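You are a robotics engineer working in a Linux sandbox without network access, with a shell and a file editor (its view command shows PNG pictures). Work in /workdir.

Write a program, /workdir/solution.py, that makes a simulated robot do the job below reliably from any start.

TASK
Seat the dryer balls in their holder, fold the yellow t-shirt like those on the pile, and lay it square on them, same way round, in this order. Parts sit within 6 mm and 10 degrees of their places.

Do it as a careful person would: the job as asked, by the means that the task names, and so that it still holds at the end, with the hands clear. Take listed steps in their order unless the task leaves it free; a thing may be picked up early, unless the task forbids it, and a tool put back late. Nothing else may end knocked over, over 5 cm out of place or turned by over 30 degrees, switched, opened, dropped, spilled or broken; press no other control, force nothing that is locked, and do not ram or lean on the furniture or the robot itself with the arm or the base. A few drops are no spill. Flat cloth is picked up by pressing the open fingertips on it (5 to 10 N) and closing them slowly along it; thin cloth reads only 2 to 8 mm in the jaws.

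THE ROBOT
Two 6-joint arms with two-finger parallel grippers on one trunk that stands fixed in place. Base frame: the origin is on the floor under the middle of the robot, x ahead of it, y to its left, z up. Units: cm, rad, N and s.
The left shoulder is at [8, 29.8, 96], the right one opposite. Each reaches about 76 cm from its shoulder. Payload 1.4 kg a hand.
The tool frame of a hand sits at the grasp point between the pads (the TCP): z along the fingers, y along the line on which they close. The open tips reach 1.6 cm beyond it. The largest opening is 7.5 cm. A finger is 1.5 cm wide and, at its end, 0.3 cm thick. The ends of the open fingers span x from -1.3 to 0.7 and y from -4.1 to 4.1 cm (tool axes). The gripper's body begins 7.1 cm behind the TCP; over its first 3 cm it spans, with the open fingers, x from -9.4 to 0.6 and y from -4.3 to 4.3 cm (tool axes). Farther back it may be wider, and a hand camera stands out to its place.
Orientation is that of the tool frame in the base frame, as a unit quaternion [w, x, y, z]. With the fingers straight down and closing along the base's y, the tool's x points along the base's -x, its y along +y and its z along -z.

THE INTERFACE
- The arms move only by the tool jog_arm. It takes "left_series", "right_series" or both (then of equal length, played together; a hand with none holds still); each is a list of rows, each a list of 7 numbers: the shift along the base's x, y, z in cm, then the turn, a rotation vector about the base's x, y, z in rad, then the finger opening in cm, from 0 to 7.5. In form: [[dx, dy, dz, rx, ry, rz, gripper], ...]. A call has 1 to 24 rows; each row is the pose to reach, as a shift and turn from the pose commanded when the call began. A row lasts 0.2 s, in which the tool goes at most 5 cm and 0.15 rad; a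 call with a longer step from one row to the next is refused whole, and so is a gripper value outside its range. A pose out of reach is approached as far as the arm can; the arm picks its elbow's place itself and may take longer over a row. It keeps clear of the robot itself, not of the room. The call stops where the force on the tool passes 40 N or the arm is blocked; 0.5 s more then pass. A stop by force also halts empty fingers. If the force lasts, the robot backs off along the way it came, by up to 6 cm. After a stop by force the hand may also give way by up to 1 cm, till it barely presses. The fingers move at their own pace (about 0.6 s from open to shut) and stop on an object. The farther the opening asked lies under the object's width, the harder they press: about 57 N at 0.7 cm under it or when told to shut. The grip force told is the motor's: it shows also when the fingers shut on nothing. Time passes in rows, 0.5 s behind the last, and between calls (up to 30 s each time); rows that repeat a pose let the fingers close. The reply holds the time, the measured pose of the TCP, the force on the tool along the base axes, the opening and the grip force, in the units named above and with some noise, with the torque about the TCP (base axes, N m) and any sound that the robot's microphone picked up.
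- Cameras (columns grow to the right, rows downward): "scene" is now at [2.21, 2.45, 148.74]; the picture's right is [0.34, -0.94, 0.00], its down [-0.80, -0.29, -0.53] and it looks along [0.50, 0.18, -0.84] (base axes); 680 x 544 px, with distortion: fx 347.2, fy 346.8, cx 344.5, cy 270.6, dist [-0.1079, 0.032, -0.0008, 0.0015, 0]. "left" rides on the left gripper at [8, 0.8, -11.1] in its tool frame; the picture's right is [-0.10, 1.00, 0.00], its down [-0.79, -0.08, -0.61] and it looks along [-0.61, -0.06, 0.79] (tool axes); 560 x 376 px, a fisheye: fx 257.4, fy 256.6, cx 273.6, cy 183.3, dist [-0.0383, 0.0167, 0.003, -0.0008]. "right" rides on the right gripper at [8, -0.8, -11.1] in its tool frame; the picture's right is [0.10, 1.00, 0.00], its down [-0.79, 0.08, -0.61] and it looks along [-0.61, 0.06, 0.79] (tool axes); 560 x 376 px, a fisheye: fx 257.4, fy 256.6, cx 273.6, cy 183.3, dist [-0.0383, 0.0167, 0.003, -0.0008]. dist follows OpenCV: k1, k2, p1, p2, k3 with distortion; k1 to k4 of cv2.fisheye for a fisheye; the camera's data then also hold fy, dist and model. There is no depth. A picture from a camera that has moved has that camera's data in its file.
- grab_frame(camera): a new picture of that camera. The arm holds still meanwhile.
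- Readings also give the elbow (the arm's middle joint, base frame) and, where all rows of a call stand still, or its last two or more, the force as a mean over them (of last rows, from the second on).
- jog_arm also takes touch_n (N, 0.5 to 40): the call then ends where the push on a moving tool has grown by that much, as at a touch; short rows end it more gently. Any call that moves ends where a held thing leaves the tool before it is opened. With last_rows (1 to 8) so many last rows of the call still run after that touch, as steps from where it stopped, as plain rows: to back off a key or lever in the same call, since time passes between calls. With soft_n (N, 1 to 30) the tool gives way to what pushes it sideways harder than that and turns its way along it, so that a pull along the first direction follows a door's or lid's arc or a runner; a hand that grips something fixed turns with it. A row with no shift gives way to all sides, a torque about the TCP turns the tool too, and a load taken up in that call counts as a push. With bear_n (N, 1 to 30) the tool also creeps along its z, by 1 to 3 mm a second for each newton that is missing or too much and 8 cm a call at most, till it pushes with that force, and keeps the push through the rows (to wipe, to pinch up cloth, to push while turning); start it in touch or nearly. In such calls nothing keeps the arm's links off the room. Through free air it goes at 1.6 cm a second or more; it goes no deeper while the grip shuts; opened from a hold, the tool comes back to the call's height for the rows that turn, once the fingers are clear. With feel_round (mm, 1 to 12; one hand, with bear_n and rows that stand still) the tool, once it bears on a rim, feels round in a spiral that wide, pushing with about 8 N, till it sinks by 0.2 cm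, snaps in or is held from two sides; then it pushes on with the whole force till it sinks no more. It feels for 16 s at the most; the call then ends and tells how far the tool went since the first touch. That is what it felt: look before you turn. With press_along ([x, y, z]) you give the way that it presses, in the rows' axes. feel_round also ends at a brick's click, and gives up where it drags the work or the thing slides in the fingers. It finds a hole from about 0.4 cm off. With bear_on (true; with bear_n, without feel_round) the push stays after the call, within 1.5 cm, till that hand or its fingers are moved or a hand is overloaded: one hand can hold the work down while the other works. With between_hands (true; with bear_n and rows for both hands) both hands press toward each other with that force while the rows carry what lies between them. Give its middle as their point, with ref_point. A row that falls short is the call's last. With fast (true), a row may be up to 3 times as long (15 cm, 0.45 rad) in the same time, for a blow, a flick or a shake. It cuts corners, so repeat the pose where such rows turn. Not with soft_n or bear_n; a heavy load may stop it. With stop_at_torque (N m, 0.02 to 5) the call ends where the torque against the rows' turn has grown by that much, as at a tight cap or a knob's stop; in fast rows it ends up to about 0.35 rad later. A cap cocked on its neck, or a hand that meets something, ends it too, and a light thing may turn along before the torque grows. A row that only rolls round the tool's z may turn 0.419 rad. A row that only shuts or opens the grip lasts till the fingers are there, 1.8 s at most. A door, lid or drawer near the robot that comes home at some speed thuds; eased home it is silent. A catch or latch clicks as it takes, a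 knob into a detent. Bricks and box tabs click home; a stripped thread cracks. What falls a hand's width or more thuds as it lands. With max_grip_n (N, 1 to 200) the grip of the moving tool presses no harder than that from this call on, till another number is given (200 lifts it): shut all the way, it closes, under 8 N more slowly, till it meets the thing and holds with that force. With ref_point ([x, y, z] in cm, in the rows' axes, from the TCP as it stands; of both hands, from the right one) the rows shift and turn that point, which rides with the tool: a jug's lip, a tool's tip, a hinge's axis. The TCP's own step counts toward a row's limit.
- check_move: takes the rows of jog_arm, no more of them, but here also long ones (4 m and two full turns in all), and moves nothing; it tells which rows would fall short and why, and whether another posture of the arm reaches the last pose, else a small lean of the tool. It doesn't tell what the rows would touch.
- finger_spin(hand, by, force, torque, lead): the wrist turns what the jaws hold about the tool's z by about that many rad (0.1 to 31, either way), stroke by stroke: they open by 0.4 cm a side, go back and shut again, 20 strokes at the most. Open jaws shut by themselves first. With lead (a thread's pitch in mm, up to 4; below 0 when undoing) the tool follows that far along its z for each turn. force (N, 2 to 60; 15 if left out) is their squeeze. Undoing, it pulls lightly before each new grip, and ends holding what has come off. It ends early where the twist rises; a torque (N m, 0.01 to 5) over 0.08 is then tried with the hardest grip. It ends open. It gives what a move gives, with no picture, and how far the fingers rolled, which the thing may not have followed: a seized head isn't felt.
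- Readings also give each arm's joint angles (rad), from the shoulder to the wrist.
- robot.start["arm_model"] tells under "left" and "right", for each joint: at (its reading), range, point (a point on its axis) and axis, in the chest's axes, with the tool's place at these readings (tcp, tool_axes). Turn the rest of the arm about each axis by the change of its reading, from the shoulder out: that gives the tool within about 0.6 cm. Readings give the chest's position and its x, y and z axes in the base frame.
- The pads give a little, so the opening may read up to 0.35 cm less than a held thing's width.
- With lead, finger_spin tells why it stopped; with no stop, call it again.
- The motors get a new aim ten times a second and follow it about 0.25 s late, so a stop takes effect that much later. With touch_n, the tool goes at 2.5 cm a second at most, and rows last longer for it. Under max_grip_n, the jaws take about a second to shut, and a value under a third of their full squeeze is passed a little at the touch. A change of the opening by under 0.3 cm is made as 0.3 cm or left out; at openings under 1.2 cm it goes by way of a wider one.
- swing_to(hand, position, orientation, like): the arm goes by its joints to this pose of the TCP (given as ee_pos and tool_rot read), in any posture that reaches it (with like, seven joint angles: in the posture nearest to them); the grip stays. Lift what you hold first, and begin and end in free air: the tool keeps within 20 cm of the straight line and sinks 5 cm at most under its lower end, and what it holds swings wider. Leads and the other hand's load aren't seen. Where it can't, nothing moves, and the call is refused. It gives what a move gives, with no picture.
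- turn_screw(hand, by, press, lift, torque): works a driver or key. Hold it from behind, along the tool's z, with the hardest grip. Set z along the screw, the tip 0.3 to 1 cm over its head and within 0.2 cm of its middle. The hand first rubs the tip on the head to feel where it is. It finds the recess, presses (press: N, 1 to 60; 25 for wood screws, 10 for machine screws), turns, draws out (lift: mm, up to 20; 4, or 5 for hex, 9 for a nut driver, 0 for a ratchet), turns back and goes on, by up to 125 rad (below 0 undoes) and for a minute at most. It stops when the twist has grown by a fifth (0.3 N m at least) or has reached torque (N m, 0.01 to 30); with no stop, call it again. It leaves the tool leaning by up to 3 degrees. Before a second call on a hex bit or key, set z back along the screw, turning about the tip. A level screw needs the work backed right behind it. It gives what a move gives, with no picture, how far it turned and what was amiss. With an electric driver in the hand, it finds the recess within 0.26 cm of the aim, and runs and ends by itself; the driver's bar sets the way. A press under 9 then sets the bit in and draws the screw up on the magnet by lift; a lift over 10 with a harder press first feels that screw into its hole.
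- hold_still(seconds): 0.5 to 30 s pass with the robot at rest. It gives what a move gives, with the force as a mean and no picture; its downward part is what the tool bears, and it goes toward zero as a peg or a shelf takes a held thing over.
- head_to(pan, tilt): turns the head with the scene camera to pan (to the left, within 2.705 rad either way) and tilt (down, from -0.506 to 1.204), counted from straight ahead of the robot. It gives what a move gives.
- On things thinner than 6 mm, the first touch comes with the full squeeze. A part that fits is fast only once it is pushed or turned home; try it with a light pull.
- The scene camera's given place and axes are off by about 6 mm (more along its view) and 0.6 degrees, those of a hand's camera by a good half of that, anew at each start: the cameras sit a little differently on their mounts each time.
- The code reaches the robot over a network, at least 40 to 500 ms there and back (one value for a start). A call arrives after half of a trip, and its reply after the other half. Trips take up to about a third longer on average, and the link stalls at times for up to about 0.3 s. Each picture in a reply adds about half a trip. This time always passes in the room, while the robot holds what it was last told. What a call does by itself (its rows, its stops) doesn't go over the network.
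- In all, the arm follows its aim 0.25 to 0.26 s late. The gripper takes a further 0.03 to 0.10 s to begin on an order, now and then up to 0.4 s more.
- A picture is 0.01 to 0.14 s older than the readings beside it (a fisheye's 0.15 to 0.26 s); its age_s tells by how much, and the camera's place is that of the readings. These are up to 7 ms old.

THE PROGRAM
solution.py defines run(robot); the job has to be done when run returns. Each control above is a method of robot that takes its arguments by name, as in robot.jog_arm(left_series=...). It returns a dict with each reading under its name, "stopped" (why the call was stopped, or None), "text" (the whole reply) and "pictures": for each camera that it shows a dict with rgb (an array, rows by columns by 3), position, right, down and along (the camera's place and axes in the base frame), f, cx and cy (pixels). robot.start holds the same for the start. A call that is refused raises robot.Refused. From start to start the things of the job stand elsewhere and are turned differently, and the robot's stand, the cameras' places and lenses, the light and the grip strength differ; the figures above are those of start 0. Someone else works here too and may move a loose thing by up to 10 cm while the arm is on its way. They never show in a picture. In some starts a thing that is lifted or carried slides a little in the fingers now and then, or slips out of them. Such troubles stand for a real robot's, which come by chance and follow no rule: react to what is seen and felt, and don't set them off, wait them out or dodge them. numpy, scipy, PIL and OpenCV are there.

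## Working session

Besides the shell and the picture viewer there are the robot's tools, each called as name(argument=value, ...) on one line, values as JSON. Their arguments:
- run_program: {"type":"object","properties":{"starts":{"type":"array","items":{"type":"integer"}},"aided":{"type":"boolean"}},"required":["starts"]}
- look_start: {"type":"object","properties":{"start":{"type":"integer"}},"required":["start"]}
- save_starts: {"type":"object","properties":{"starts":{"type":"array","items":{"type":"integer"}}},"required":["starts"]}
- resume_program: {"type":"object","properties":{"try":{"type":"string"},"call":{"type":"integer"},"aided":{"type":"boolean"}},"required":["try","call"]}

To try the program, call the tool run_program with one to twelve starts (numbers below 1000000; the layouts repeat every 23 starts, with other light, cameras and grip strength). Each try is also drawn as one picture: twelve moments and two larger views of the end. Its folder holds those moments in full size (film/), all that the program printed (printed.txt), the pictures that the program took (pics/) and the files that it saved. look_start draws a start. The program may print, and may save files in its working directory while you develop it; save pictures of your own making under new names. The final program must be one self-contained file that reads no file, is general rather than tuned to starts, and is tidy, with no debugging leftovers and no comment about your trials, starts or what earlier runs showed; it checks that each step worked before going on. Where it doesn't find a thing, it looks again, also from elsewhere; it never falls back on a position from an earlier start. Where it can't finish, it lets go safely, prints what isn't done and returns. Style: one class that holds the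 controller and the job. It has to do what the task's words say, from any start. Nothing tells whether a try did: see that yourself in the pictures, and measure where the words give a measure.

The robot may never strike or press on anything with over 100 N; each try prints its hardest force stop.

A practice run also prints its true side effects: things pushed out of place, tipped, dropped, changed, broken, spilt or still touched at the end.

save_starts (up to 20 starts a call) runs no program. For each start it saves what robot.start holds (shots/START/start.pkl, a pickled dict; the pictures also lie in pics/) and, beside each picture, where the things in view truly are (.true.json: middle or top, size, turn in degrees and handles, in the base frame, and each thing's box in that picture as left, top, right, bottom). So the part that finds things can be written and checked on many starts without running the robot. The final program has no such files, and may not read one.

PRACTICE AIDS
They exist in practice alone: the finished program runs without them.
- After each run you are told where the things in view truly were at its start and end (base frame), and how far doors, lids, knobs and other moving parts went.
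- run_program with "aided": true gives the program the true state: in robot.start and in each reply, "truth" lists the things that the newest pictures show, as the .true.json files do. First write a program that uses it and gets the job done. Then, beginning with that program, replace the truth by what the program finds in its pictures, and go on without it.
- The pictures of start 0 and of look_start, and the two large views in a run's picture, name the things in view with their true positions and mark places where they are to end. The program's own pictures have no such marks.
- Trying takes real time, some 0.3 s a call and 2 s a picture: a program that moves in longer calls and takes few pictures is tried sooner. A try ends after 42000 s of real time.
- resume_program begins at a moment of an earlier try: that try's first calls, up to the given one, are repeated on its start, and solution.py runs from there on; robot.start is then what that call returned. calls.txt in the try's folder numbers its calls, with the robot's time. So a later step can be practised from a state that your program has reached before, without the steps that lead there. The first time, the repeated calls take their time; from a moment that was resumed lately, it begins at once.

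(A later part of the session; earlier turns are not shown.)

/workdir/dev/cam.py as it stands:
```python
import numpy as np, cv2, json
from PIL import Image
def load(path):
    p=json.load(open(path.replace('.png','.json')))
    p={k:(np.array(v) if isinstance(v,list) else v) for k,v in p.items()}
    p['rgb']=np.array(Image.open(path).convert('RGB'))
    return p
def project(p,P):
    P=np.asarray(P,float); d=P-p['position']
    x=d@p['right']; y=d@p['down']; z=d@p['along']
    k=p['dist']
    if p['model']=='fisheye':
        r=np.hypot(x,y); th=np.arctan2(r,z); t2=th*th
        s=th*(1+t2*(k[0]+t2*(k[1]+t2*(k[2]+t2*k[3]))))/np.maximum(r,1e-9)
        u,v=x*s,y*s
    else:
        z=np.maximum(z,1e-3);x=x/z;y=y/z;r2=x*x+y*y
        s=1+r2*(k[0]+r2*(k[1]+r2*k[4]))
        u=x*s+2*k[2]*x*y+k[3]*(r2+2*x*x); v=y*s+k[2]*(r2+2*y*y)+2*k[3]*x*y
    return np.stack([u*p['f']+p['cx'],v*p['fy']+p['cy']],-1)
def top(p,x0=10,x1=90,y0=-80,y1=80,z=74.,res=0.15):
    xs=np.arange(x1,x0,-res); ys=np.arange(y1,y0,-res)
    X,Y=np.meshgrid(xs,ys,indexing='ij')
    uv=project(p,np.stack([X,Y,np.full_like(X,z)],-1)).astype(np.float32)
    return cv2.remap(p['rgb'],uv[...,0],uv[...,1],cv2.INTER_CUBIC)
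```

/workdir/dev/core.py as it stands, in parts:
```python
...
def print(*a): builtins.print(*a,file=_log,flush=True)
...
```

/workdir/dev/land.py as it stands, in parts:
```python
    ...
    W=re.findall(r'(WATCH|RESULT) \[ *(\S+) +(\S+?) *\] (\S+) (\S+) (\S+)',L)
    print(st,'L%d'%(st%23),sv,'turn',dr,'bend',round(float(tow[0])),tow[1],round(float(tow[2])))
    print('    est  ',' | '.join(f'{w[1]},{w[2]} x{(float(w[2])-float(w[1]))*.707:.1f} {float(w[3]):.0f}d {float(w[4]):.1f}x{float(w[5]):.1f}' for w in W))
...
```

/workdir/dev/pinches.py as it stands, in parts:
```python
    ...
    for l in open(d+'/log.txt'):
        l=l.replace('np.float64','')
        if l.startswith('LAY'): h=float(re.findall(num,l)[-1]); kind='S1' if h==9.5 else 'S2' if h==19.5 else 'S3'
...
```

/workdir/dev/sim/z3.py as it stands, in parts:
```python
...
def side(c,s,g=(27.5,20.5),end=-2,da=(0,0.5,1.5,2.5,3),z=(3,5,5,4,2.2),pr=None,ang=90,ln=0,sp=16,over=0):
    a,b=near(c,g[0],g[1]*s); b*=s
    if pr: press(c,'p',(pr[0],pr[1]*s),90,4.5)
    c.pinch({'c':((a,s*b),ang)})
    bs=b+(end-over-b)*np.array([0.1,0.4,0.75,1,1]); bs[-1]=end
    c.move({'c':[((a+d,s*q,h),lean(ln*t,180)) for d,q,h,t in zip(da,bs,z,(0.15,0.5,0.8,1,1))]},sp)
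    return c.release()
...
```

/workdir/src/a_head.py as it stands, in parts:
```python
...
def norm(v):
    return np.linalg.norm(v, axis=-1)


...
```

View /tmp/a.png

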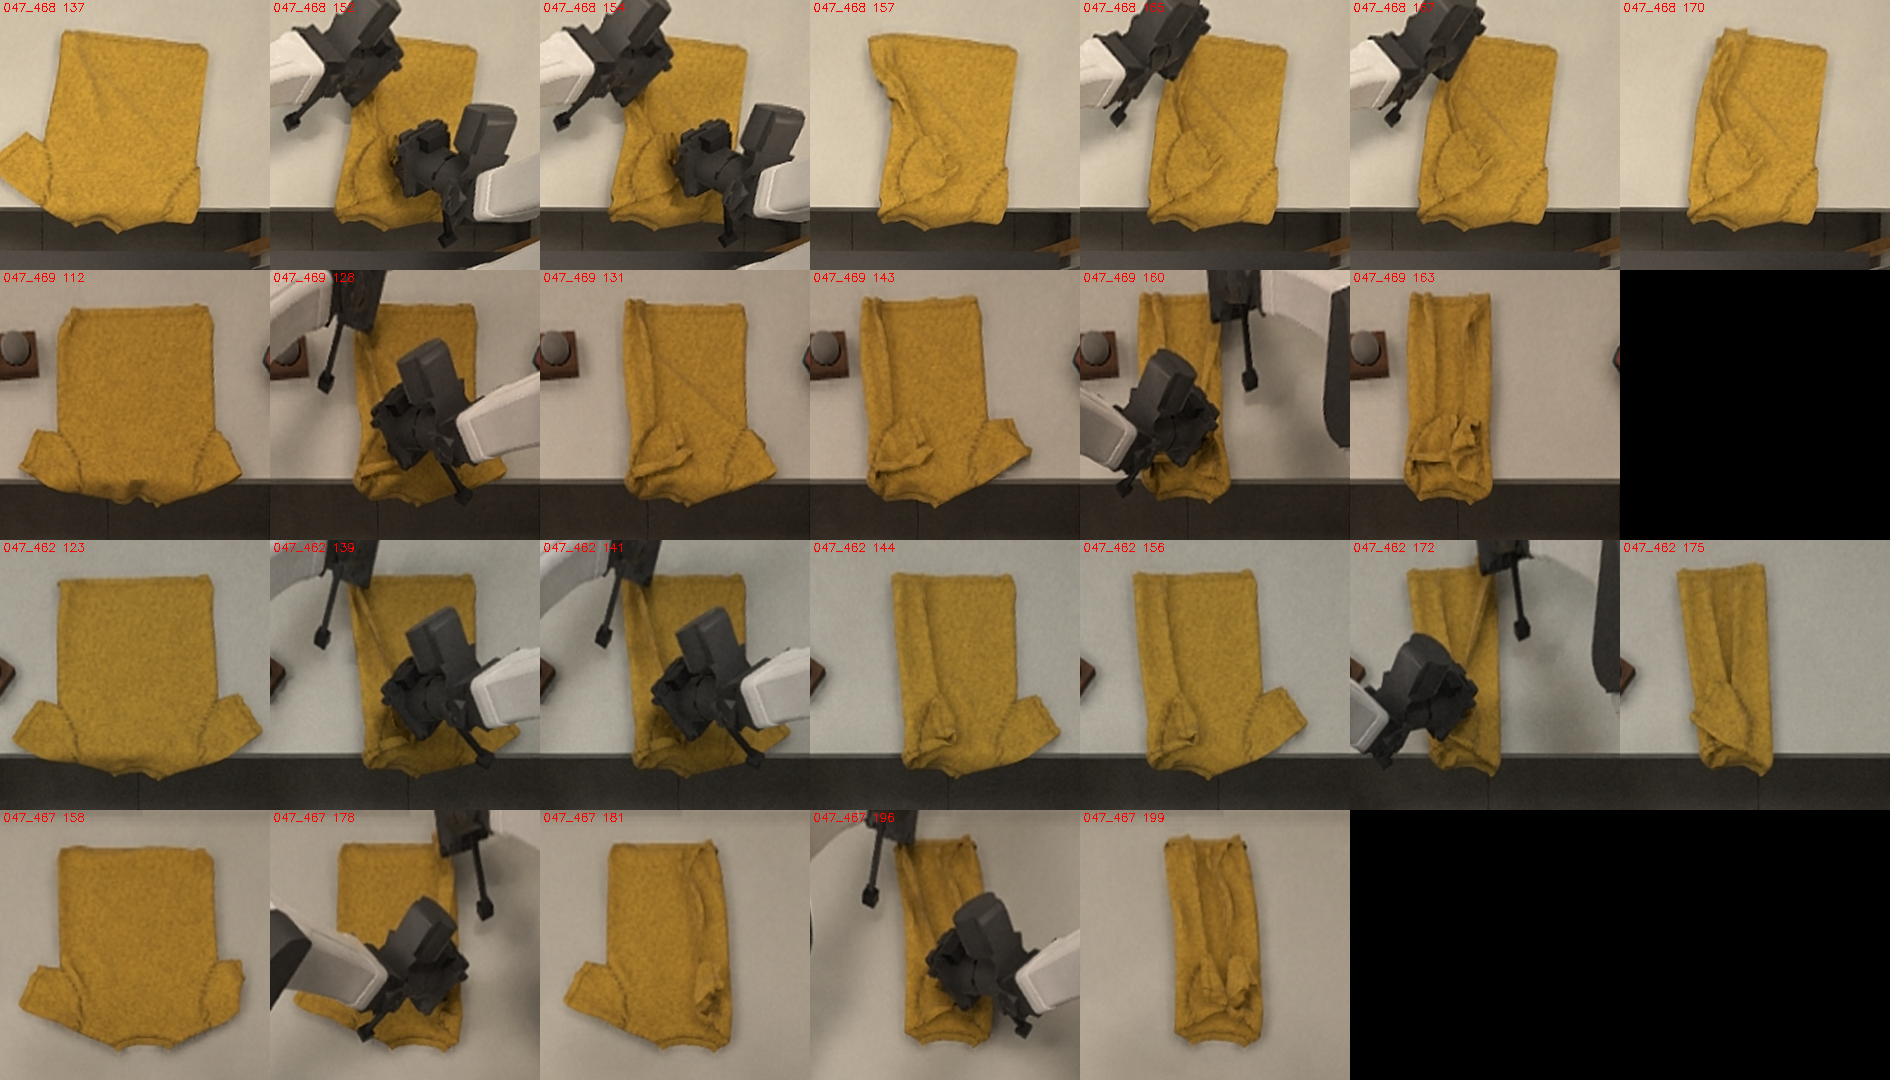

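```bash
cd /workdir; sed -i "s/round(float(tow\[0\]))/tow[0]/" dev/land.py; python3 dev/land.py 047 | cut -c1-220; for r in 046 047; do for f in runs/${r}_start*/log.txt; do grep -E '^(STROKE|  touched|  stroked|  body|SIDE|LAY|  stance)' $f | awk '/^SIDE/{exit} /^STROKE/{p=1} p{print}' | sed 's/np.float64//g; s/array//g; s/  */ /g' | cut -c1-150 | sed "s|^|${f:5:3}_${f:14:3}|"; done; done
```

```text
460 L0 ('58.3', '-22.', '-24.0') turn -31.2 bend 4 0.4 True 57
    est   0.5,-0.5 x-0.7 -9d 19.4x16.7 | 0.7,-0.7 x-1.0 -2d 19.1x16.1 | 0.5,-1.8 x-1.6 -1d 19.3x17.0 | -0.2,-1. x-0.6 -5d 19.4x17.7 | -0.2,-1. x-0.6 -5d 19.4x17.7
462 L2 ('62.4', '-54.9', '-7.5') turn 8.55 bend 16 0.32 True 71
    est   0.2,-1.5 x-1.2 -0d 21.6x17.4 | 0.2,-1.6 x-1.3 -1d 21.4x17.5 | -1.1,0.3 x1.0 -2d 21.7x16.4 | -1.1,0.3 x1.0 -2d 21.7x16.4
463 L3 ('50.8', '-54.4', '-6.0') turn -4.83 bend 4 0.4 True 68
    est   1.,-0.3 x-0.9 2d 20.9x18.6 | 0.5,-0.6 x-0.8 1d 21.2x18.5 | 0.3,-0.6 x-0.6 -0d 21.8x18.2 | 0.3,-0.6 x-0.6 -0d 21.8x18.2
464 L4 ('49.5', '-56.5', '36.75') turn 32.47 bend 4 0.4 True 51
    est   0.7,0.1 x-0.4 -3d 19.2x17.6 | 0.4,-0.4 x-0.6 -0d 19.1x18.0 | -0.2,-1. x-0.6 -1d 19.3x18.5 | -0.2,-1. x-0.6 -1d 19.3x18.5
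466 L6 ('55.', '-48.6', '11.25') turn 9.34 bend 4 0.4 True 56
    est   -0.5,0.5 x0.7 4d 20.4x18.0 | -0.8,0.5 x0.9 1d 20.4x17.8 | -0.8,0.4 x0.8 2d 20.3x18.2 | -0.8,0.4 x0.8 2d 20.3x18.2
467 L7 ('42.9', '-52.6', '3.75') turn -5.44 bend 4 0.4 True 58
    est   -0.9,-2.2 x-0.9 1d 19.6x17.8 | -1.,-2.3 x-0.9 1d 20.0x17.7 | -1.,-2.3 x-0.9 1d 20.0x17.7
    true  [[  6.9   6.4] [ -9.8   5.8] [-10.2  -9.8] [  7.9  -9.3]] neck [ 7.4 -0.8] c [-2.1 -2.2] top 3.9 0.26 dyaw 0.2
468 L8 ('41.3', '-67.3', '-4.5') turn 2.96 bend 4 0.4 True 62
    est   0.2,0.9 x0.5 1d 20.6x22.3 | -0.4,0.5 x0.6 -0d 20.5x22.1 | -0.5,0.3 x0.6 3d 20.1x22.3 | -0.5,0.3 x0.6 3d 20.1x22.3
    true  [[-9.4  8.5] [-9.5 -9.5] [ 7.5 -7.9] [10.3  8.7]] neck [7.  2.5] c [-1.4 -0.8] top 4.6 0.31 dyaw -0.5
469 L9 ('55.7', '-40.9', '31.5') turn 30.05 bend 4 0.4 True 45
    est   0.1,-2.1 x-1.6 0d 19.4x19.0 | 0.1,-2.2 x-1.6 1d 19.4x18.8 | -0.7,-0.6 x0.1 -7d 19.7x19.8 | -0.7,-0.6 x0.1 -7d 19.7x19.8
470 L10 ('41.6', '-25.4', '-16.5') turn -17.24 bend 4 0.4 True 45
    est   0.6,0.1 x-0.4 -6d 20.7x15.8 | 0.2,-0.9 x-0.8 0d 20.8x16.2 | 0.2,-1.1 x-0.9 2d 20.6x16.3 | 0.2,-1.1 x-0.9 2d 20.6x16.3
    true  [[-9.9  5.4] [-8.8 -9.1] [ 9.9 -7.6] [ 9.1  7.3]] neck [9.4 0.8] c [-0.4 -1.4] top 4.0 0.27 dyaw 0.5
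474 L14 ('48.6', '-33.6', '16.5') turn 10.85 bend 4 0.4 True 40
    est   -0.6,0.5 x0.8 8d 20.4x18.7 | -1.1,1.1 x1.6 2d 20.6x18.3 | -1.1,1.1 x1.6 1d 20.7x18.2 | -1.1,1.1 x1.6 1d 20.7x18.2
    true  [[  7.9   8.4] [-10.5   7.8] [-10.7  -6.1] [  8.1  -7. ]] neck [7.9 1.5] c [-2.   0.6] top 3.6 0.27 dyaw -0.5
477 L17 ('40.5', '-59.7', '1.5') turn 1.19 bend 4 0.4 True 68
    est   -0.4,-2.6 x-1.6 1d 20.2x18.4 | -0.5,-2.6 x-1.5 1d 20.4x18.8 | -0.8,-1. x-0.1 -10d 20.8x18.9 | -0.8,-1. x-0.1 -10d 20.8x18.9
    true  [[ -8.5   8.2] [-11.5  -5.8] [  5.9 -10.7] [  8.    6.8]] neck [ 8.  -2.4] c [-1.4 -1.1] top 3.3 0.27 dyaw 0.5
481 L21 ('53.5', '-53.2', '-2.25') turn -0.47 bend 4 0.4 True 67
    est   1.6,-1.7 x-2.3 -2d 21.0x17.0 | 1.6,-1.7 x-2.3 -3d 21.1x16.7 | -0.9,-0. x0.6 1d 20.6x18.0 | -0.9,-0. x0.6 1d 20.6x18.0
046_437STROKE left extent 17.3 len 13
046_437 stance [(-72, 20, 20), (78, 28, 28)] gap 5.19 cost 47.36
046_437 touched [(([40.3, 12.6, 74.7]), [-2.0, 0.8, 7.9]), (([41.6, 0.3, 75.1]), [-1.7, -1.4, 6.0])]
046_437 stroked [(([40. , 24.1, 74.7]), [-0.7, -0.4, 1.1]), (([42.1, 1. , 75.1]), [-1.4, -0.6, 9.0])]
046_437 body [65.9 7.7] 181.9 misfit 0.25 38.25
046_437 body [65.9 7.7] 181.9 misfit 0.25 38.25
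046_438STROKE right extent 17.67 len 15
046_438 stance [(77, 20, 20), (-73, 20, 20)] gap 4.79 cost 32.0
046_438 touched [(([ 39.8, -19.4, 74.7]), [-2.4, -0.6, 7.2]), (([37.5, -5.1, 74.6]), [-2.6, 2.4, 6.0])]
046_438 stroked [(([ 40.3, -33.2, 74.8]), [-1.2, -0.4, -0.6]), (([38.6, -6.4, 74.6]), [-1.2, 2.2, 7.3])]
046_438 body [ 64.1 -11.7] 181.2 misfit 0.39 37.12
046_438 body [ 64.1 -11.7] 181.2 misfit 0.39 37.12
046_442STROKE left extent 17.79 len 14
046_442 stance [(-75, 20, 20), (75, 20, 20)] gap 4.68 cost 32.0
046_442 touched [(([40.4, 6.6, 74.5]), [-1.4, 0.7, 5.3]), (([40.5, -8.2, 74.7]), [-1.0, -0.7, 6.2])]
046_442 stroked [(([40.5, 19.2, 74.5]), [-0.2, -0.3, -0.6]), (([41. , -7.8, 74.6]), [-2.4, -1.6, 9.5])]
046_442 body [66.7 -2.1] 178.76 misfit 0.32 38.81
046_442 body [66.7 -2.1] 178.76 misfit 0.32 38.81
046_445STROKE left extent 18.27 len 12
046_445 stance [(-76, 20, 20), (74, 20, 20)] gap 4.98 cost 32.0
046_445 touched [(([32.8, -9.7, 74.8]), [-0.9, 0.2, 4.3]), (([ 32.9, -24.5, 74.4]), [-1.4, -1.7, 10.6])]
046_445 stroked [(([32.8, 0.9, 74.7]), [0.3, -1.0, -0.5]), (([ 32.9, -24.5, 74.4]), [-4.0, -1.4, 21.5])]
046_445 body [ 60.5 -18.8] 177.54 misfit 0.4 38.81
046_445 body [ 60.5 -18.8] 177.54 misfit 0.4 38.81
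047_460STROKE left extent 18.78 len 14
047_460 stance [(-72, 20, 20), (78, 20, 20)] gap 4.12 cost 37.72
047_460 touched [(([39.6, 11.6, 74.7]), [-1.5, 1.1, 7.7]), (([40.6, -2.2, 74.8]), [-1.3, -1.3, 5.5])]
047_460 stroked [(([39.5, 23.6, 74.7]), [-0.2, -1.9, 2.5]), (([41.1, -1.8, 74.7]), [-1.7, -1.4, 8.3])]
047_460 body [66.4 5. ] 181.85 misfit 0.31 38.81
047_460 body [66.4 5. ] 181.85 misfit 0.31 38.81
047_462STROKE left extent 18.3 len 14
047_462 stance [(-72, 20, 20), (78, 20, 20)] gap 5.39 cost 32.0
047_462 touched [(([37.2, -1.3, 74.7]), [-1.8, 1.2, 6.1]), (([ 38. , -16.5, 74.2]), [-1.4, -0.4, 6.9])]
047_462 stroked [(([36.9, 11.3, 74.7]), [2.1, -2.5, -1.3]), (([ 38.2, -16.4, 74.1]), [-4.0, -2.8, 15.2])]
047_462 body [64.1 -8.1] 180.51 misfit 0.23 38.81
047_462 body [64.1 -8.1] 180.51 misfit 0.23 38.81
047_463STROKE left extent 17.82 len 14
047_463 stance [(-77, 20, 20), (73, 20, 20)] gap 3.48 cost 47.27
047_463 touched [(([39.9, 6.2, 74.7]), [-1.1, 2.4, 7.1]), (([39.5, -7.4, 74.6]), [-3.1, -2.4, 7.1])]
047_463 stroked [(([40.6, 18.5, 74.7]), [1.1, -1.7, 1.5]), (([39.9, -7. , 74.6]), [-1.4, -1.8, 12.4])]
047_463 body [66.7 -1.5] 177.11 misfit 0.18 38.81
047_463 body [66.7 -1.5] 177.11 misfit 0.18 38.81
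047_466STROKE left extent 17.2 len 16
047_466 stance [(-75, 20, 20), (75, 28, 28)] gap 5.46 cost 47.36
047_466 touched [(([37.4, 2.3, 74.7]), [-2.5, 1.5, 6.9]), (([ 37.9, -10.5, 74.7]), [-1.8, -1.4, 6.8])]
047_466 stroked [(([37.5, 17. , 74.6]), [2.2, -1.0, 0.8]), (([38.4, -9.8, 74.6]), [-1.7, -2.7, 11.4])]
047_466 body [64.3 -2.6] 178.69 misfit 0.36 38.25
047_466 body [64.3 -2.6] 178.69 misfit 0.36 38.25
047_467STROKE left extent 18.34 len 14
047_467 stance [(-72, 20, 20), (78, 20, 20)] gap 4.9 cost 32.0
047_467 touched [(([37.9, 7. , 74.7]), [-1.4, 0.3, 6.3]), (([38.6, -7.7, 74.3]), [-1.5, -1.2, 5.6])]
047_467 stroked [(([37.3, 19.9, 74.6]), [-0.7, -0.6, 0.1]), (([38.9, -7.2, 74.2]), [-3.0, -2.2, 10.9])]
047_467 body [64. 1.] 182.31 misfit 0.36 37.69
047_467STROKE right extent 16.19 len 17
047_467 stance [(77, 20, 20), (-73, 28, 28)] gap 4.32 cost 50.0
047_467 touched [(([38.5, -6.1, 74.3]), [-0.4, -0.1, 5.1]), (([38.2, 5.7, 74.8]), [-1.6, 2.0, 7.3])]
047_467 stroked [(([ 39.5, -21.2, 74.3]), [0.5, 1.7, 1.4]), (([38.8, 4.9, 74.9]), [-1.7, 0.2, 8.4])]
047_467 body [64.3 1. ] 185.74 misfit 0.53 37.12
047_467LAY [([62. , 13.6]), ([ 63.2, -11.2])] ((12.61450764227097), (-12.61450764227097))
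047_467 stance [(-60, 36, 36), (60, 36, 36)] gap 20.19 cost 147.94
047_467 body [64.9 0.3] 180.11 misfit 0.35 37.69
047_467STROKE left extent 18.54 len 14
047_467 stance [(-75, 20, 20), (75, 20, 20)] gap 4.9 cost 32.0
047_467 touched [(([39.2, 9. , 74.6]), [-2.2, 1.7, 6.1]), (([39.1, -5.8, 74.3]), [-1.2, -0.7, 4.5])]
047_467 stroked [(([39.7, 21. , 74.6]), [-1.0, -1.7, 2.1]), (([39.9, -4.8, 74.3]), [-0.9, -1.3, 7.9])]
047_467 body [65. 0.7] 178.66 misfit 0.52 37.12
047_467LAY [([64., 14.]), ([ 62.6, -11.2])] ((12.819429464124141), (-12.819429464124141))
047_467 stance [(-45, 36, 36), (60, 36, 36)] gap 20.29 cost 155.82
047_467 body [65.2 0.4] 181.53 misfit 0.39 37.69
047_467 body [65.2 0.4] 181.53 misfit 0.39 37.69
047_468STROKE left extent 18.22 len 14
047_468 stance [(-72, 20, 20), (78, 20, 20)] gap 5.08 cost 32.0
047_468 touched [(([ 33.5, -13.1, 74.9]), [-0.8, 1.5, 3.7]), (([ 34.3, -28.1, 74.4]), [-1.6, 0.0, 12.5])]
047_468 stroked [(([33. , -0.6, 74.8]), [0.0, -2.3, 0.5]), (([ 34.3, -28.1, 74.3]), [-3.0, -0.8, 19.3])]
047_468 body [ 60.7 -20.8] 182.68 misfit 0.27 37.12
047_468STROKE right extent 17.64 len 15
047_468 stance [(78, 20, 20), (-72, 20, 20)] gap 4.35 cost 34.23
047_468 touched [(([ 34.3, -30. , 74.4]), [-1.7, -0.6, 9.2]), (([ 33.6, -15.8, 75. ]), [-0.4, 0.1, 3.3])]
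047_468 stroked [(([ 34.5, -43.1, 74.7]), [0.5, 0.8, 0.4]), (([ 34.5, -17.9, 74.9]), [-1.7, 2.3, 9.0])]
047_468 body [ 60.3 -23.5] 179.77 misfit 0.19 37.12
047_468STROKE right extent 16.21 len 17
047_468 stance [(75, 20, 20), (-75, 28, 28)] gap 4.48 cost 47.6
047_468 touched [(([ 33.4, -29.4, 74.4]), [-1.3, -1.8, 12.9]), (([ 33.4, -16.9, 75. ]), [-2.0, 4.5, 4.3])]
047_468 stroked [(([ 33.1, -44.6, 74.5]), [-0.5, 1.3, 0.9]), (([ 34.8, -20.2, 75.1]), [-1.6, 1.9, 6.4])]
047_468 body [ 58.5 -29.7] 173.22 misfit 0.19 37.12
047_468 body [ 58.5 -29.7] 173.22 misfit 0.19 37.12
047_470STROKE left extent 16.85 len 16
047_470 stance [(-73, 20, 20), (77, 28, 28)] gap 5.42 cost 47.36
047_470 touched [(([37. , 17. , 74.5]), [-2.2, 0.9, 8.6]), (([37.6, 4.1, 74.4]), [0.6, -0.2, 2.4])]
047_470 stroked [(([36.6, 31.7, 74.5]), [-0.2, -1.0, 1.0]), (([38.4, 5.4, 74.4]), [-0.9, -1.6, 9.3])]
047_470 body [63.8 11.2] 180.69 misfit 0.26 38.25
047_470 body [63.8 11.2] 180.69 misfit 0.26 38.25
047_474STROKE left extent 17.75 len 14
047_474 stance [(-78, 20, 20), (72, 20, 20)] gap 4.01 cost 39.37
047_474 touched [(([39.9, 11.3, 74.8]), [-2.2, 0.1, 8.7]), (([39.3, -3. , 74.8]), [-1.1, -1.9, 6.8])]
047_474 stroked [(([40.4, 24.1, 74.7]), [1.2, -1.5, 0.4]), (([39.6, -2.5, 74.8]), [-1.8, -2.2, 9.9])]
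047_474 body [67.8 2.2] 177.75 misfit 0.36 38.81
047_474 body [67.8 2.2] 177.75 misfit 0.36 38.81
047_477STROKE left extent 17.97 len 14
047_477 stance [(-75, 20, 20), (75, 20, 20)] gap 4.02 cost 39.19
047_477 touched [(([36.2, 8.1, 74.6]), [-1.0, 1.4, 9.1]), (([36.8, -6.1, 74.5]), [-1.5, -0.7, 7.0])]
047_477 stroked [(([36.7, 20.3, 74.9]), [2.3, -1.7, -0.5]), (([37.4, -5.2, 74.5]), [-2.2, -2.2, 12.6])]
047_477 body [64.1 1.2] 179.64 misfit 0.34 38.81
047_477STROKE right extent 18.81 len 14
047_477 stance [(75, 20, 20), (-75, 20, 20)] gap 4.08 cost 38.23
047_477 touched [(([36.9, -7.8, 74.5]), [-1.3, -1.2, 6.2]), (([36.3, 6.3, 74.7]), [-2.4, 3.0, 8.5])]
047_477 stroked [(([ 37.1, -20.3, 74.3]), [1.4, 2.1, 1.1]), (([36.5, 6. , 74.6]), [-2.6, 2.5, 12.5])]
047_477 body [64. 1.3] 180.32 misfit 0.33 38.81
047_477 body [64. 1.3] 180.32 misfit 0.33 38.81
047_481STROKE left extent 18.66 len 14
047_481 stance [(-74, 20, 20), (76, 20, 20)] gap 4.46 cost 32.62
047_481 touched [(([40.5, 4.8, 74.8]), [-2.1, 1.7, 7.6]), (([40.9, -9.3, 74.5]), [-2.0, -1.3, 6.6])]
047_481 stroked [(([40.6, 17. , 74.9]), [0.5, -1.0, 0.7]), (([41.4, -8.7, 74.4]), [-2.4, -1.4, 11.4])]
047_481 body [66.3 -1.5] 179.97 misfit 0.21 38.81
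047_481 body [66.3 -1.5] 179.97 misfit 0.21 38.81
```

```bash
cd /workdir; grep '^LOOK' runs/047_start474/log.txt | tail -1 | cut -c1-1200; python3 - <<'E'
import glob,ast,re,numpy as np
np.set_printoptions(precision=1,suppress=True,linewidth=200)
for d in sorted(glob.glob('/workdir/runs/04[67]_*')):
    L=open(d+'/log.txt').read().splitlines()
    looks=[(i,l) for i,l in enumerate(L) if l.startswith('LOOK')]
    h=max(i for i,l in enumerate(L) if l.startswith('HALF'))
    out=[]
    for l in ([l for i,l in looks if i<h][-1],[l for i,l in looks if i>h][0],looks[-1][1]):
        T=ast.literal_eval('['+l.split('[',1)[1]); y=[t for t in T if 'lies_open' in t]
        if not y: out.append('-'); continue
        c=np.array(y[0]['corners'])[:,:2]
        out.append(str(np.linalg.norm(c-np.roll(c,1,0),axis=1)))
    print(d[-12:],*out, [l for l in L if l.startswith('RESULT')][-1].split(']')[1])
E
```

```text
LOOK 315.9 5291 area 322 [{'centre': [44.9, -32.6, 79.4], 'corners': [[52.3, -22.3, 80.3], [34.8, -28.0, 79.0], [38.4, -41.4, 80.4], [56.7, -37.1, 79.4]], 'top_z': 81.7, 'own_corners': [[51.2, -27.0, 79.1], [52.7, -34.6, 79.0], [49.6, -35.1, 79.0], [46.3, -27.5, 79.8]], 'lies_open': 0.27, 'neck': [54.2, -29.0, 78.2]}, {'centre': [47.0, -32.6, 77.0], 'size': [18.0, 19.9, 2.0], 'yaw': -74.0, 'tilt': 0, 'foot_top_z': [76.0, 78.1]}]
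046_start437 [15.5 37.8 14.6 35.7] [14.3 17.9 15.9 17.4] [18.2 16.1 17.8 16.1]  -3.83 19.32 19.71
046_start438 [18.4 36.2 14.4 38.3] [18.3 16.  16.8 16. ] [18.4 17.  16.5 16.2]  1.51 20.02 20.62
046_start439 [34.3 14.3 37.6 15.8] [16.7 15.  15.3 15.8] [16.2 14.9 14.2 18.3]  -10.51 20.53 17.91
046_start441 [35.9 14.7 36.1 16. ] [17.2 16.1 16.6 14.2] [18.4 18.  15.6 14.2]  0.16 19.86 21.28
046_start442 [16.3 38.3 12.2 35.7] [13.5 19.9 16.  19.4] [19.4 15.4 18.3 15.6]  -6.12 21.36 16.79
046_start445 [14.3 36.1 12.2 37.2] [13.4 16.  16.  17.2] [17.7 15.6 17.7 15.6]  -1.12 20.96 20.84
046_start446 [35.  14.2 35.4 14.9] [17.1 16.7 15.8 15.6] [17.3 19.2 17.2 14.3]  -6.75 19.81 19.99
046_start449 [15.5 35.6 13.8 37.8] [14.9 15.4 15.6 17.2] [14.9 18.4 15.4 18.9]  -1.97 19.86 18.93
046_start452 [14.6 36.3 13.8 37.4] [13.8 15.6 14.9 16.3] [13.7 17.7 13.9 18.6]  -0.15 20.82 18.02
046_start453 [16.  38.7 13.7 35.9] [17.  15.4 15.8 15.4] [19.8 15.3 18.9 13.7]  0.97 20.91 17.23
046_start456 [16.1 36.2 15.7 37.5] [17.5 16.6 16.5 16.9] [17.3 17.  16.3 17.5]  0.93 20.72 18.13
046_start459 [15.7 37.3 12.6 37.3] [15.5 15.5 15.9 16.5] [15.  17.6 15.7 19.1]  3.07 20.6 19.16
047_start460 [16.6 36.8 13.8 35.4] [17.1 17.5 14.8 16.8] [18.8 14.7 16.9 17.8]  -4.8 19.38 17.71
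047_start462 [35.9 10.  38.4 16.9] [15.4 14.9 18.3 15.4] [18.8 14.1 19.7 13.1]  -1.96 21.73 16.44
047_start463 [36.8 14.2 35.5 15.3] [16.8 15.8 14.6 15.4] [18.7 15.1 18.1 15. ]  -0.35 21.82 18.2
047_start464 [15.6 35.7 13.8 37.4] [16.5 13.6 16.3 16.4] [16.8 16.5 15.5 16.6]  -0.85 19.31 18.52
047_start466 [36.2 15.  36.3 16.5] [16.8 15.4 16.1 15. ] [16.2 17.7 15.7 18.3]  1.64 20.33 18.17
047_start467 [13.2 36.  15.6 37.6] [15.5 15.5 15.9 17.5] [15.7 16.7 15.6 18.1]  0.68 20.01 17.73
047_start468 [37.1 12.7 36.1 11.4] [18.9 18.2 16.5 13.9] [19.7 18.  17.1 16.8]  2.52 20.06 22.26
047_start469 [37.3 13.6 36.2 13.7] [16.5 15.9 15.7 16.3] [17.4 17.2 15.8 16.6]  -6.91 19.74 19.77
047_start470 [15.  37.4 13.8 37.3] [15.  17.3 15.1 18.8] [19.1 14.5 18.8 14.9]  2.29 20.62 16.32
047_start474 [16.  36.6 14.9 36.9] [15.  16.6 16.  18.6] [15.4 18.4 13.9 18.8]  1.04 20.67 18.24
047_start477 [15.6 37.2 14.7 35.3] [16.5 14.9 15.9 15.9] [16.6 14.3 18.1 17.7]  -9.51 20.8 18.85
047_start481 [35.5 13.5 37.1 14.9] [16.6 14.6 16.1 14.9] [18.4 14.6 16.8 16.1]  0.75 20.65 18.01
```

```bash
cd /workdir; python3 - <<'E'
import glob,ast,re,numpy as np
np.set_printoptions(precision=1,suppress=True,linewidth=200)
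W=[]
for d in sorted(glob.glob('/workdir/runs/047_*')):
    L=open(d+'/log.txt').read().replace('np.float64','').splitlines()
    h=min(i for i,l in enumerate(L) if l.startswith('HALF'))
    ax=[l for l in L[:h] if l.startswith('  axis')][-1]
    e=np.array(ast.literal_eval(ax[ax.index('[('):]))
    W.append(e[:,1]+e[:,2])
    s=''
    for l in L:
        if l.startswith('SIDE') and l.split()[1]==l.split()[2]: side=l.split()[1]; s+=' |'+side[0]
        if l.startswith('  more'):
            m,ln=[eval(x) for x in re.findall(r'\{.*?\}',l)]
            s+=' '+'/'.join(f'{m[h]:.1f}' for h in sorted(m,key=lambda h:h!=side))
        if l.startswith('  excess'):
            m=eval(l[9:]); s+=' ln '+'/'.join(f'{ln[h]:.1f}' for h in sorted(ln,key=lambda h:h!=side))+' ex '+'/'.join(f'{m[h]:.1f}' for h in sorted(m,key=lambda h:h!=side))
    print(d[-3:],W[-1],s)
print(np.mean(W,0),np.std(W,0))
E
```

```text
460 [16.5 16.2 15.1 14.7 14.1 14.4]  |r 0.0/0.0 ln 7.8/7.8 ex 0.5/-0.7 |l 0.9/0.0 0.2/0.0 ln 7.0/8.4 ex 0.5/-1.8
462 [16.2 15.4 14.7 14.4 14.9 13.5]  |l 1.9/0.0 0.6/0.0 ln 7.8/7.8 ex 0.5/-1.2 |r 0.6/0.0 ln 7.1/8.4 ex 0.2/-0.6
463 [15.7 15.3 15.  14.9 14.9 15.2]  |l 0.0/0.0 ln 7.8/7.8 ex -0.3/-1.1 |r 2.8/1.4 0.5/0.2 ln 7.8/8.8 ex 0.3/-0.4
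464 [15.8 14.8 14.4 14.2 14.7 14.9]  |l 3.7/1.4 0.0/1.2 ln 7.8/7.8 ex -0.6/0.7 |r 2.5/1.7 1.1/0.0 ln 7.5/7.5 ex 0.0/-0.3
466 [16.  16.  16.2 15.8 15.9 16. ]  |l 1.0/0.0 0.0/0.0 ln 7.8/7.8 ex 0.5/0.1 |r 0.5/1.0 0.3/0.0 ln 7.0/7.4 ex 0.3/-0.3
467 [14.7 15.5 15.4 15.5 15.6 16.1]  |r 0.0/0.0 ln 7.8/7.8 ex -1.2/-0.1 |l 0.0/0.0 ln 8.3/7.2 ex 0.6/0.2
468 [13.2 15.5 16.  16.7 17.  16.4]  |l 0.0/1.8 0.0/0.1 ln 7.8/7.8 ex 5.9/0.6 |l 0.9 0.0 ln 7.8 ex -0.2 |r 3.6/4.0 0.0/0.2 ln 7.4/7.1 ex -0.4/0.7
469 [14.8 15.3 15.3 15.6 15.8 17.3]  |l 0.4/0.0 ln 7.8/7.8 ex 0.7/0.4 |r 0.0/0.0 ln 7.1/7.3 ex -0.5/-1.8
470 [14.8 14.8 14.9 14.7 14.3 14.3]  |r 0.6/1.3 0.1/0.6 ln 7.8/7.8 ex 0.5/0.5 |l 0.0/0.0 ln 7.4/7.5 ex -0.7/-0.3
474 [16.5 15.7 14.7 14.4 14.5 14.9]  |r 0.0/1.0 0.0/0.2 ln 7.8/7.8 ex 0.2/0.3 |l 1.4/0.0 0.7/0.0 ln 7.2/7.7 ex 0.4/-2.4
477 [16.  15.4 15.4 14.8 14.2 14.4]  |r 0.0/0.0 ln 7.8/7.8 ex -0.7/-0.5 |l 0.0/0.0 ln 8.1/8.2 ex 0.3/-1.6
481 [14.7 15.  14.7 14.1 14.2 14.3]  |l 0.0/0.0 ln 7.8/7.8 ex 0.3/-1.0 |r 0.0/0.0 ln 7.5/8.5 ex -0.5/-2.5
[15.4 15.4 15.1 15.  15.  15.1] [0.9 0.4 0.5 0.7 0.9 1. ]
```

```bash
cd /workdir; ls runs/047_start474 runs/047_start474/film; python3 -c "
from PIL import Image
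print(Image.open('runs/047_start474/film.png').size)
import glob
for f in sorted(glob.glob('runs/047_start474/film/*'))[-3:]: print(f,Image.open(f).size)"
```

```text
runs/047_start474:
calls.txt
film
film.png
log.txt
pics
printed.txt
solution.py

runs/047_start474/film:
00_0s.png
01_24s.png
02_55s.png
03_83s.png
04_114s.png
05_153s.png
06_201s.png
07_241s.png
08_268s.png
09_292s.png
10_309s.png
11_316s.png
(1280, 1000)
runs/047_start474/film/09_292s.png (640, 400)
runs/047_start474/film/10_309s.png (640, 400)
runs/047_start474/film/11_316s.png (640, 400)
```

View /workdir/runs/047_start474/film.png

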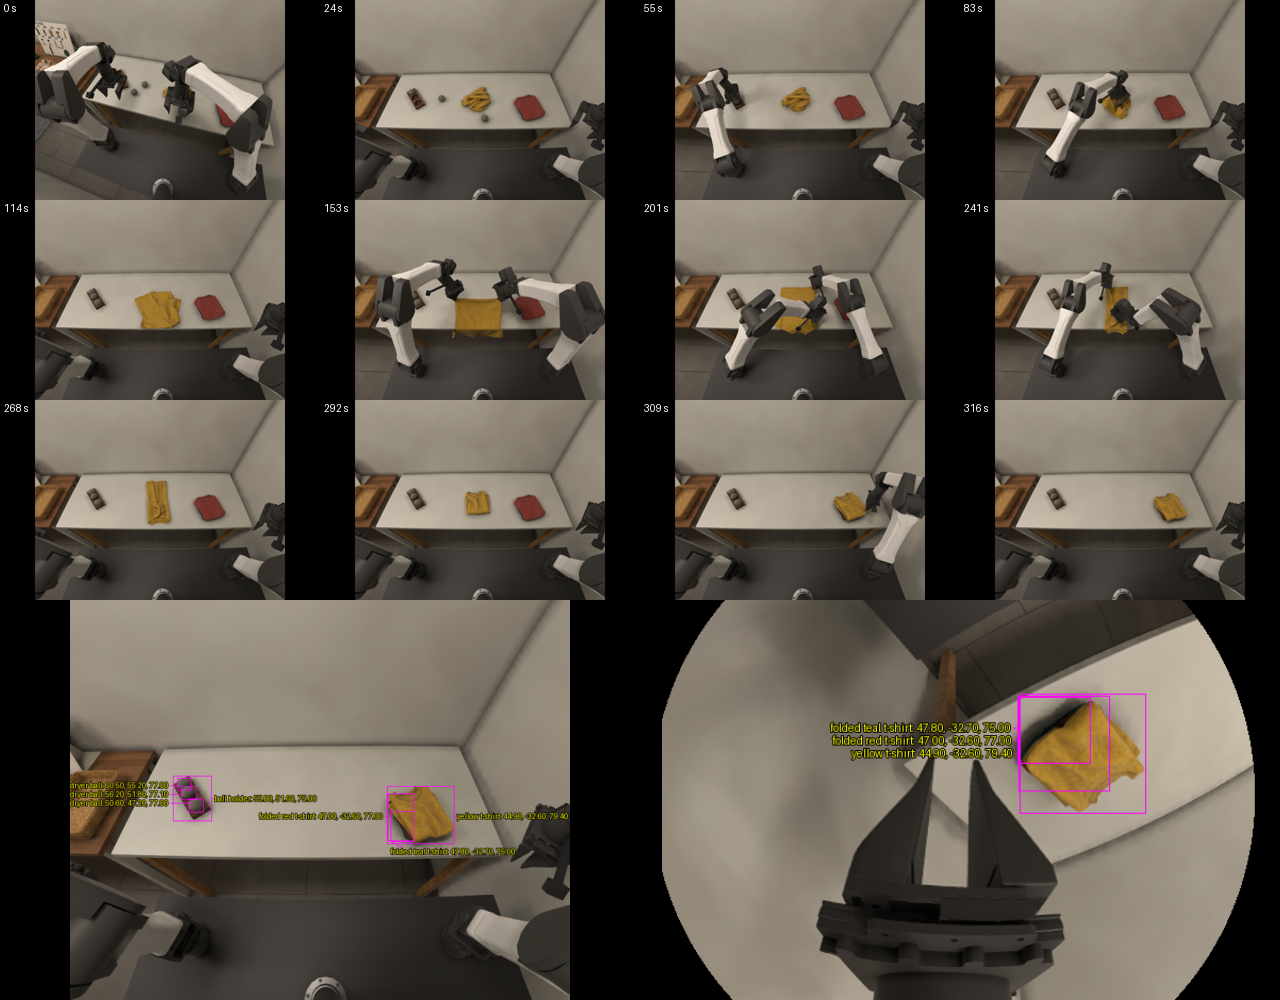

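```bash
cd /workdir; cat dev/half.py | head -30; python3 dev/half.py 047; python3 - <<'E'
import glob,re
for d in sorted(glob.glob('/workdir/runs/047_*')):
    L=open(d+'/log.txt').read().replace('np.float64','').replace('array','').splitlines()
    h=min(i for i,l in enumerate(L) if l.startswith('HALF'))
    e=min(i for i,l in enumerate(L) if l.startswith('LOOK') and i>h)
    print(d[-3:],' | '.join(re.sub(' +',' ',l)[:75] for l in L[h:e] if re.match('HALF|  stance|  closed|  hem',l)))
E
```

```text
"""half.py run... : raw scene crops of the half fold: strip, lifted, before release, after"""
import sys,glob,os,re
sys.path.insert(0,'/workdir/dev')
from cam import *
S=int(os.environ.get('S',240)); cols=int(os.environ.get('C',2)); ims=[]
for d in [d for r in sys.argv[1:] for d in sorted(glob.glob(f'/workdir/runs/{r}*'))]:
    log=open(d+'/log.txt').read()
    if 'HALF' not in log: continue
    i=log.rindex('HALF')
    if 'packet' not in log[i:]: continue
    t0=float(re.findall(r'LOOK (\S+)',log[:i])[-1]); t1=float(re.findall(r'LOOK (\S+)',log[i:])[0])
    x0,y0,w0=map(float,re.findall(r'axis \[\s*(\S+)\s+(\S+)\s*\] (\S+)',log[:i])[-1])
    x1,y1,w1=map(float,re.findall(r'packet \[\s*(\S+)\s+(\S+)\s*\] (\S+)',log[i:])[0])
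    ts=[float(l.split()[1]) for l in open(d+'/calls.txt') if 'grab_frame' in l]
    ps=sorted(p for p in glob.glob(d+'/pics/*.png') if not os.path.basename(p).startswith('000')); ts=ts[len(ts)-len(ps):]
    ts,ps=zip(*[(u,p) for u,p in zip(ts,ps) if 'scene' in p]); row=[]
    kk=[min(range(len(ts)),key=lambda k:abs(ts[k]-t-0.3)+(9 if ts[k]<t-0.06 else 0)) for t in (t0,t1)]
    for k,x,y,D in ((kk[0],x0-30,y0-30*np.sin(np.radians(w0-180)),26),(kk[1]-2,x0-26,y0,44),(kk[1]-1,x1+2,y1,30),(kk[1],x1+2,y1,30)):
        im=top(load(ps[k]),x0=x-D/2,x1=x+D/2,y0=y-D/2,y1=y+D/2,res=D/S,z=75)[:S,:S]
        im=np.clip(im*(205/np.percentile(im,90)),0,255).astype(np.uint8).copy()
        cv2.putText(im,os.path.basename(d).replace('start','')+' '+os.path.basename(ps[k])[:3],(3,11),0,0.4,(255,0,0),1); row.append(im)
    ims.append(np.hstack(row))
while len(ims)%cols: ims.append(ims[0]*0)
Image.fromarray(np.vstack([np.hstack(ims[i:i+cols]) for i in range(0,len(ims),cols)])).save('/tmp/a.png')
460 HALF left 37.54 pull 13.67 34.84 -5.39 | HALF right 37.54 pull 13.67 33.94 5.7 |  stance [(-68, 28, 28), (82, 28, 32)] gap 4.45 cost 63.47 |  closed left 297.7 [36.8 7. 74.8] [-1.9, 4.2, 11.2] 0.2 |  closed right 297.7 [39.8 -2.6 74.9] [-0.5, -0.5, 5.8] 0.45 |  hem -1.68 [-7.9 8.2]
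462 HALF left 37.03 pull 11.91 34.43 -4.85 | HALF right 37.03 pull 11.91 34.23 5.3 |  stance [(-79, 28, 30), (71, 28, 28)] gap 4.72 cost 62.72 |  closed left 360.2 [35.8 2.8 74.6] [-1.4, 3.9, 9.5] 0.16 |  closed right 360.2 [36.4 -6.5 73.8] [-2.5, -2.2, 7.1] 0.31
463 HALF left 37.09 pull 14.07 34.69 -5.22 | HALF right 37.09 pull 14.07 33.79 6.49 |  stance [(-80, 28, 28), (70, 28, 28)] gap 4.74 cost 62.72 |  closed left 299.1 [38.8 6. 74.9] [-2.3, 1.7, 8.9] 0.36 |  closed right 299.1 [38.8 -3.2 74.8] [-1.9, -2.1, 7.7] 0.34 |  hem -0.92 [-8.1 7.1]
464 HALF left 37.24 pull 3.83 34.24 -6.2 | HALF right 37.24 pull 3.83 34.84 5.26 |  stance [(-74, 28, 28), (76, 28, 28)] gap 2.66 cost 90.32 |  closed left 336.2 [29. -3.8 75.7] [-0.5, 2.0, 9.6] 0.41 |  closed right 336.2 [ 26.8 -11.2 74.7] [-4.4, -6.6, 18.3] 0.32 |  hem -0.59 [-7.6 7.8]
466 HALF left 38.05 pull 7.52 34.45 -6.74 | HALF right 38.05 pull 7.52 34.45 5.85 |  stance [(-76, 20, 22), (74, 28, 28)] gap 4.65 cost 47.36 |  closed left 254.9 [33. 3.5 74.6] [-1.0, 1.8, 9.5] 0.35 |  closed right 254.9 [32.3 -7.7 74.5] [-1.0, -2.2, 8.7] 0.42 |  hem -0.06 [-8.9 6.8]
467 HALF left 38.35 pull 7.27 33.85 -6.19 | HALF right 38.35 pull 7.27 35.25 6.7 |  stance [(-70, 20, 20), (80, 28, 32)] gap 5.3 cost 47.36 |  closed left 344.7 [33.1 4.8 74.6] [-2.6, 2.7, 10.5] 0.3 |  closed right 344.7 [33.7 -5.7 74.2] [0.4, -2.7, 7.4] 0.7 |  hem -0.68 [-5.9 8.1]
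468 HALF left 37.7 pull 7.88 32.4 -8.99 | HALF right 37.7 pull 7.88 33.0 4.14 |  stance [(-79, 20, 24), (71, 28, 28)] gap 5.64 cost 47.36 |  closed left 390.4 [33.7 -0.4 74.5] [-0.5, 0.9, 6.9] 0.2 |  closed right 390.4 [ 33.7 -11.9 74.4] [-1.1, -1.1, 10.0] 0.62 |  hem -1.76 [-7. 7.5]
469 HALF left 37.27 pull 17.24 32.07 -6.87 | HALF right 37.27 pull 17.24 33.57 7.05 |  stance [(-78, 20, 22), (72, 28, 28)] gap 5.58 cost 47.36 |  closed left 303.4 [45.1 5.5 75. ] [-0.9, 1.8, 7.8] 0.61 |  closed right 303.4 [42.5 -7.3 73.9] [-2.9, -3.8, 9.1] 0.36 |  hem -1.29 [-8. 6.1]
470 HALF left 39.01 pull 7.31 36.61 -4.82 | HALF right 39.01 pull 7.31 35.41 6.2 |  stance [(-76, 28, 28), (74, 28, 30)] gap 4.56 cost 62.72 |  closed left 274.4 [32.6 9.2 74.8] [-1.2, 1.6, 9.0] 0.7 |  closed right 274.4 [32.9 -0.1 74.2] [0.1, -0.3, 4.0] 0.36 |  hem 0.69 [-6.9 7.4]
474 HALF left 38.62 pull 15.24 35.72 -5.86 | HALF right 38.62 pull 15.24 35.52 5.72 |  stance [(-70, 28, 28), (80, 20, 26)] gap 3.56 cost 61.44 |  closed left 277.9 [38.5 7.7 74.8] [-3.2, 3.1, 11.4] 0.28 |  closed right 277.9 [39.1 -3.2 74.6] [-0.9, -1.1, 7.6] 0.5 |  hem -0.24 [-8.2 7.8]
477 HALF left 38.03 pull 8.51 35.63 -4.91 | HALF right 38.03 pull 8.51 34.63 6.34 |  stance [(-76, 28, 28), (74, 28, 28)] gap 4.55 cost 62.72 |  closed left 295.6 [30.9 6.7 74.7] [-3.1, 4.1, 17.4] 0.32 |  closed right 295.6 [32.7 -2.8 74.5] [-0.5, -3.3, 6.4] 0.35 |  hem -1.01 [-6.7 8.8]
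481 HALF left 37.68 pull 12.73 34.48 -5.25 | HALF right 37.68 pull 12.73 34.98 5.57 |  stance [(-77, 28, 30), (73, 28, 28)] gap 4.42 cost 63.89 |  closed left 312.4 [38.8 5.1 74.9] [-1.8, 1.6, 8.0] 0.26 |  closed right 312.4 [37.8 -3.8 74.3] [-3.3, -3.1, 8.4] 0.3 |  hem -0.46 [-5.1 9.4]
```

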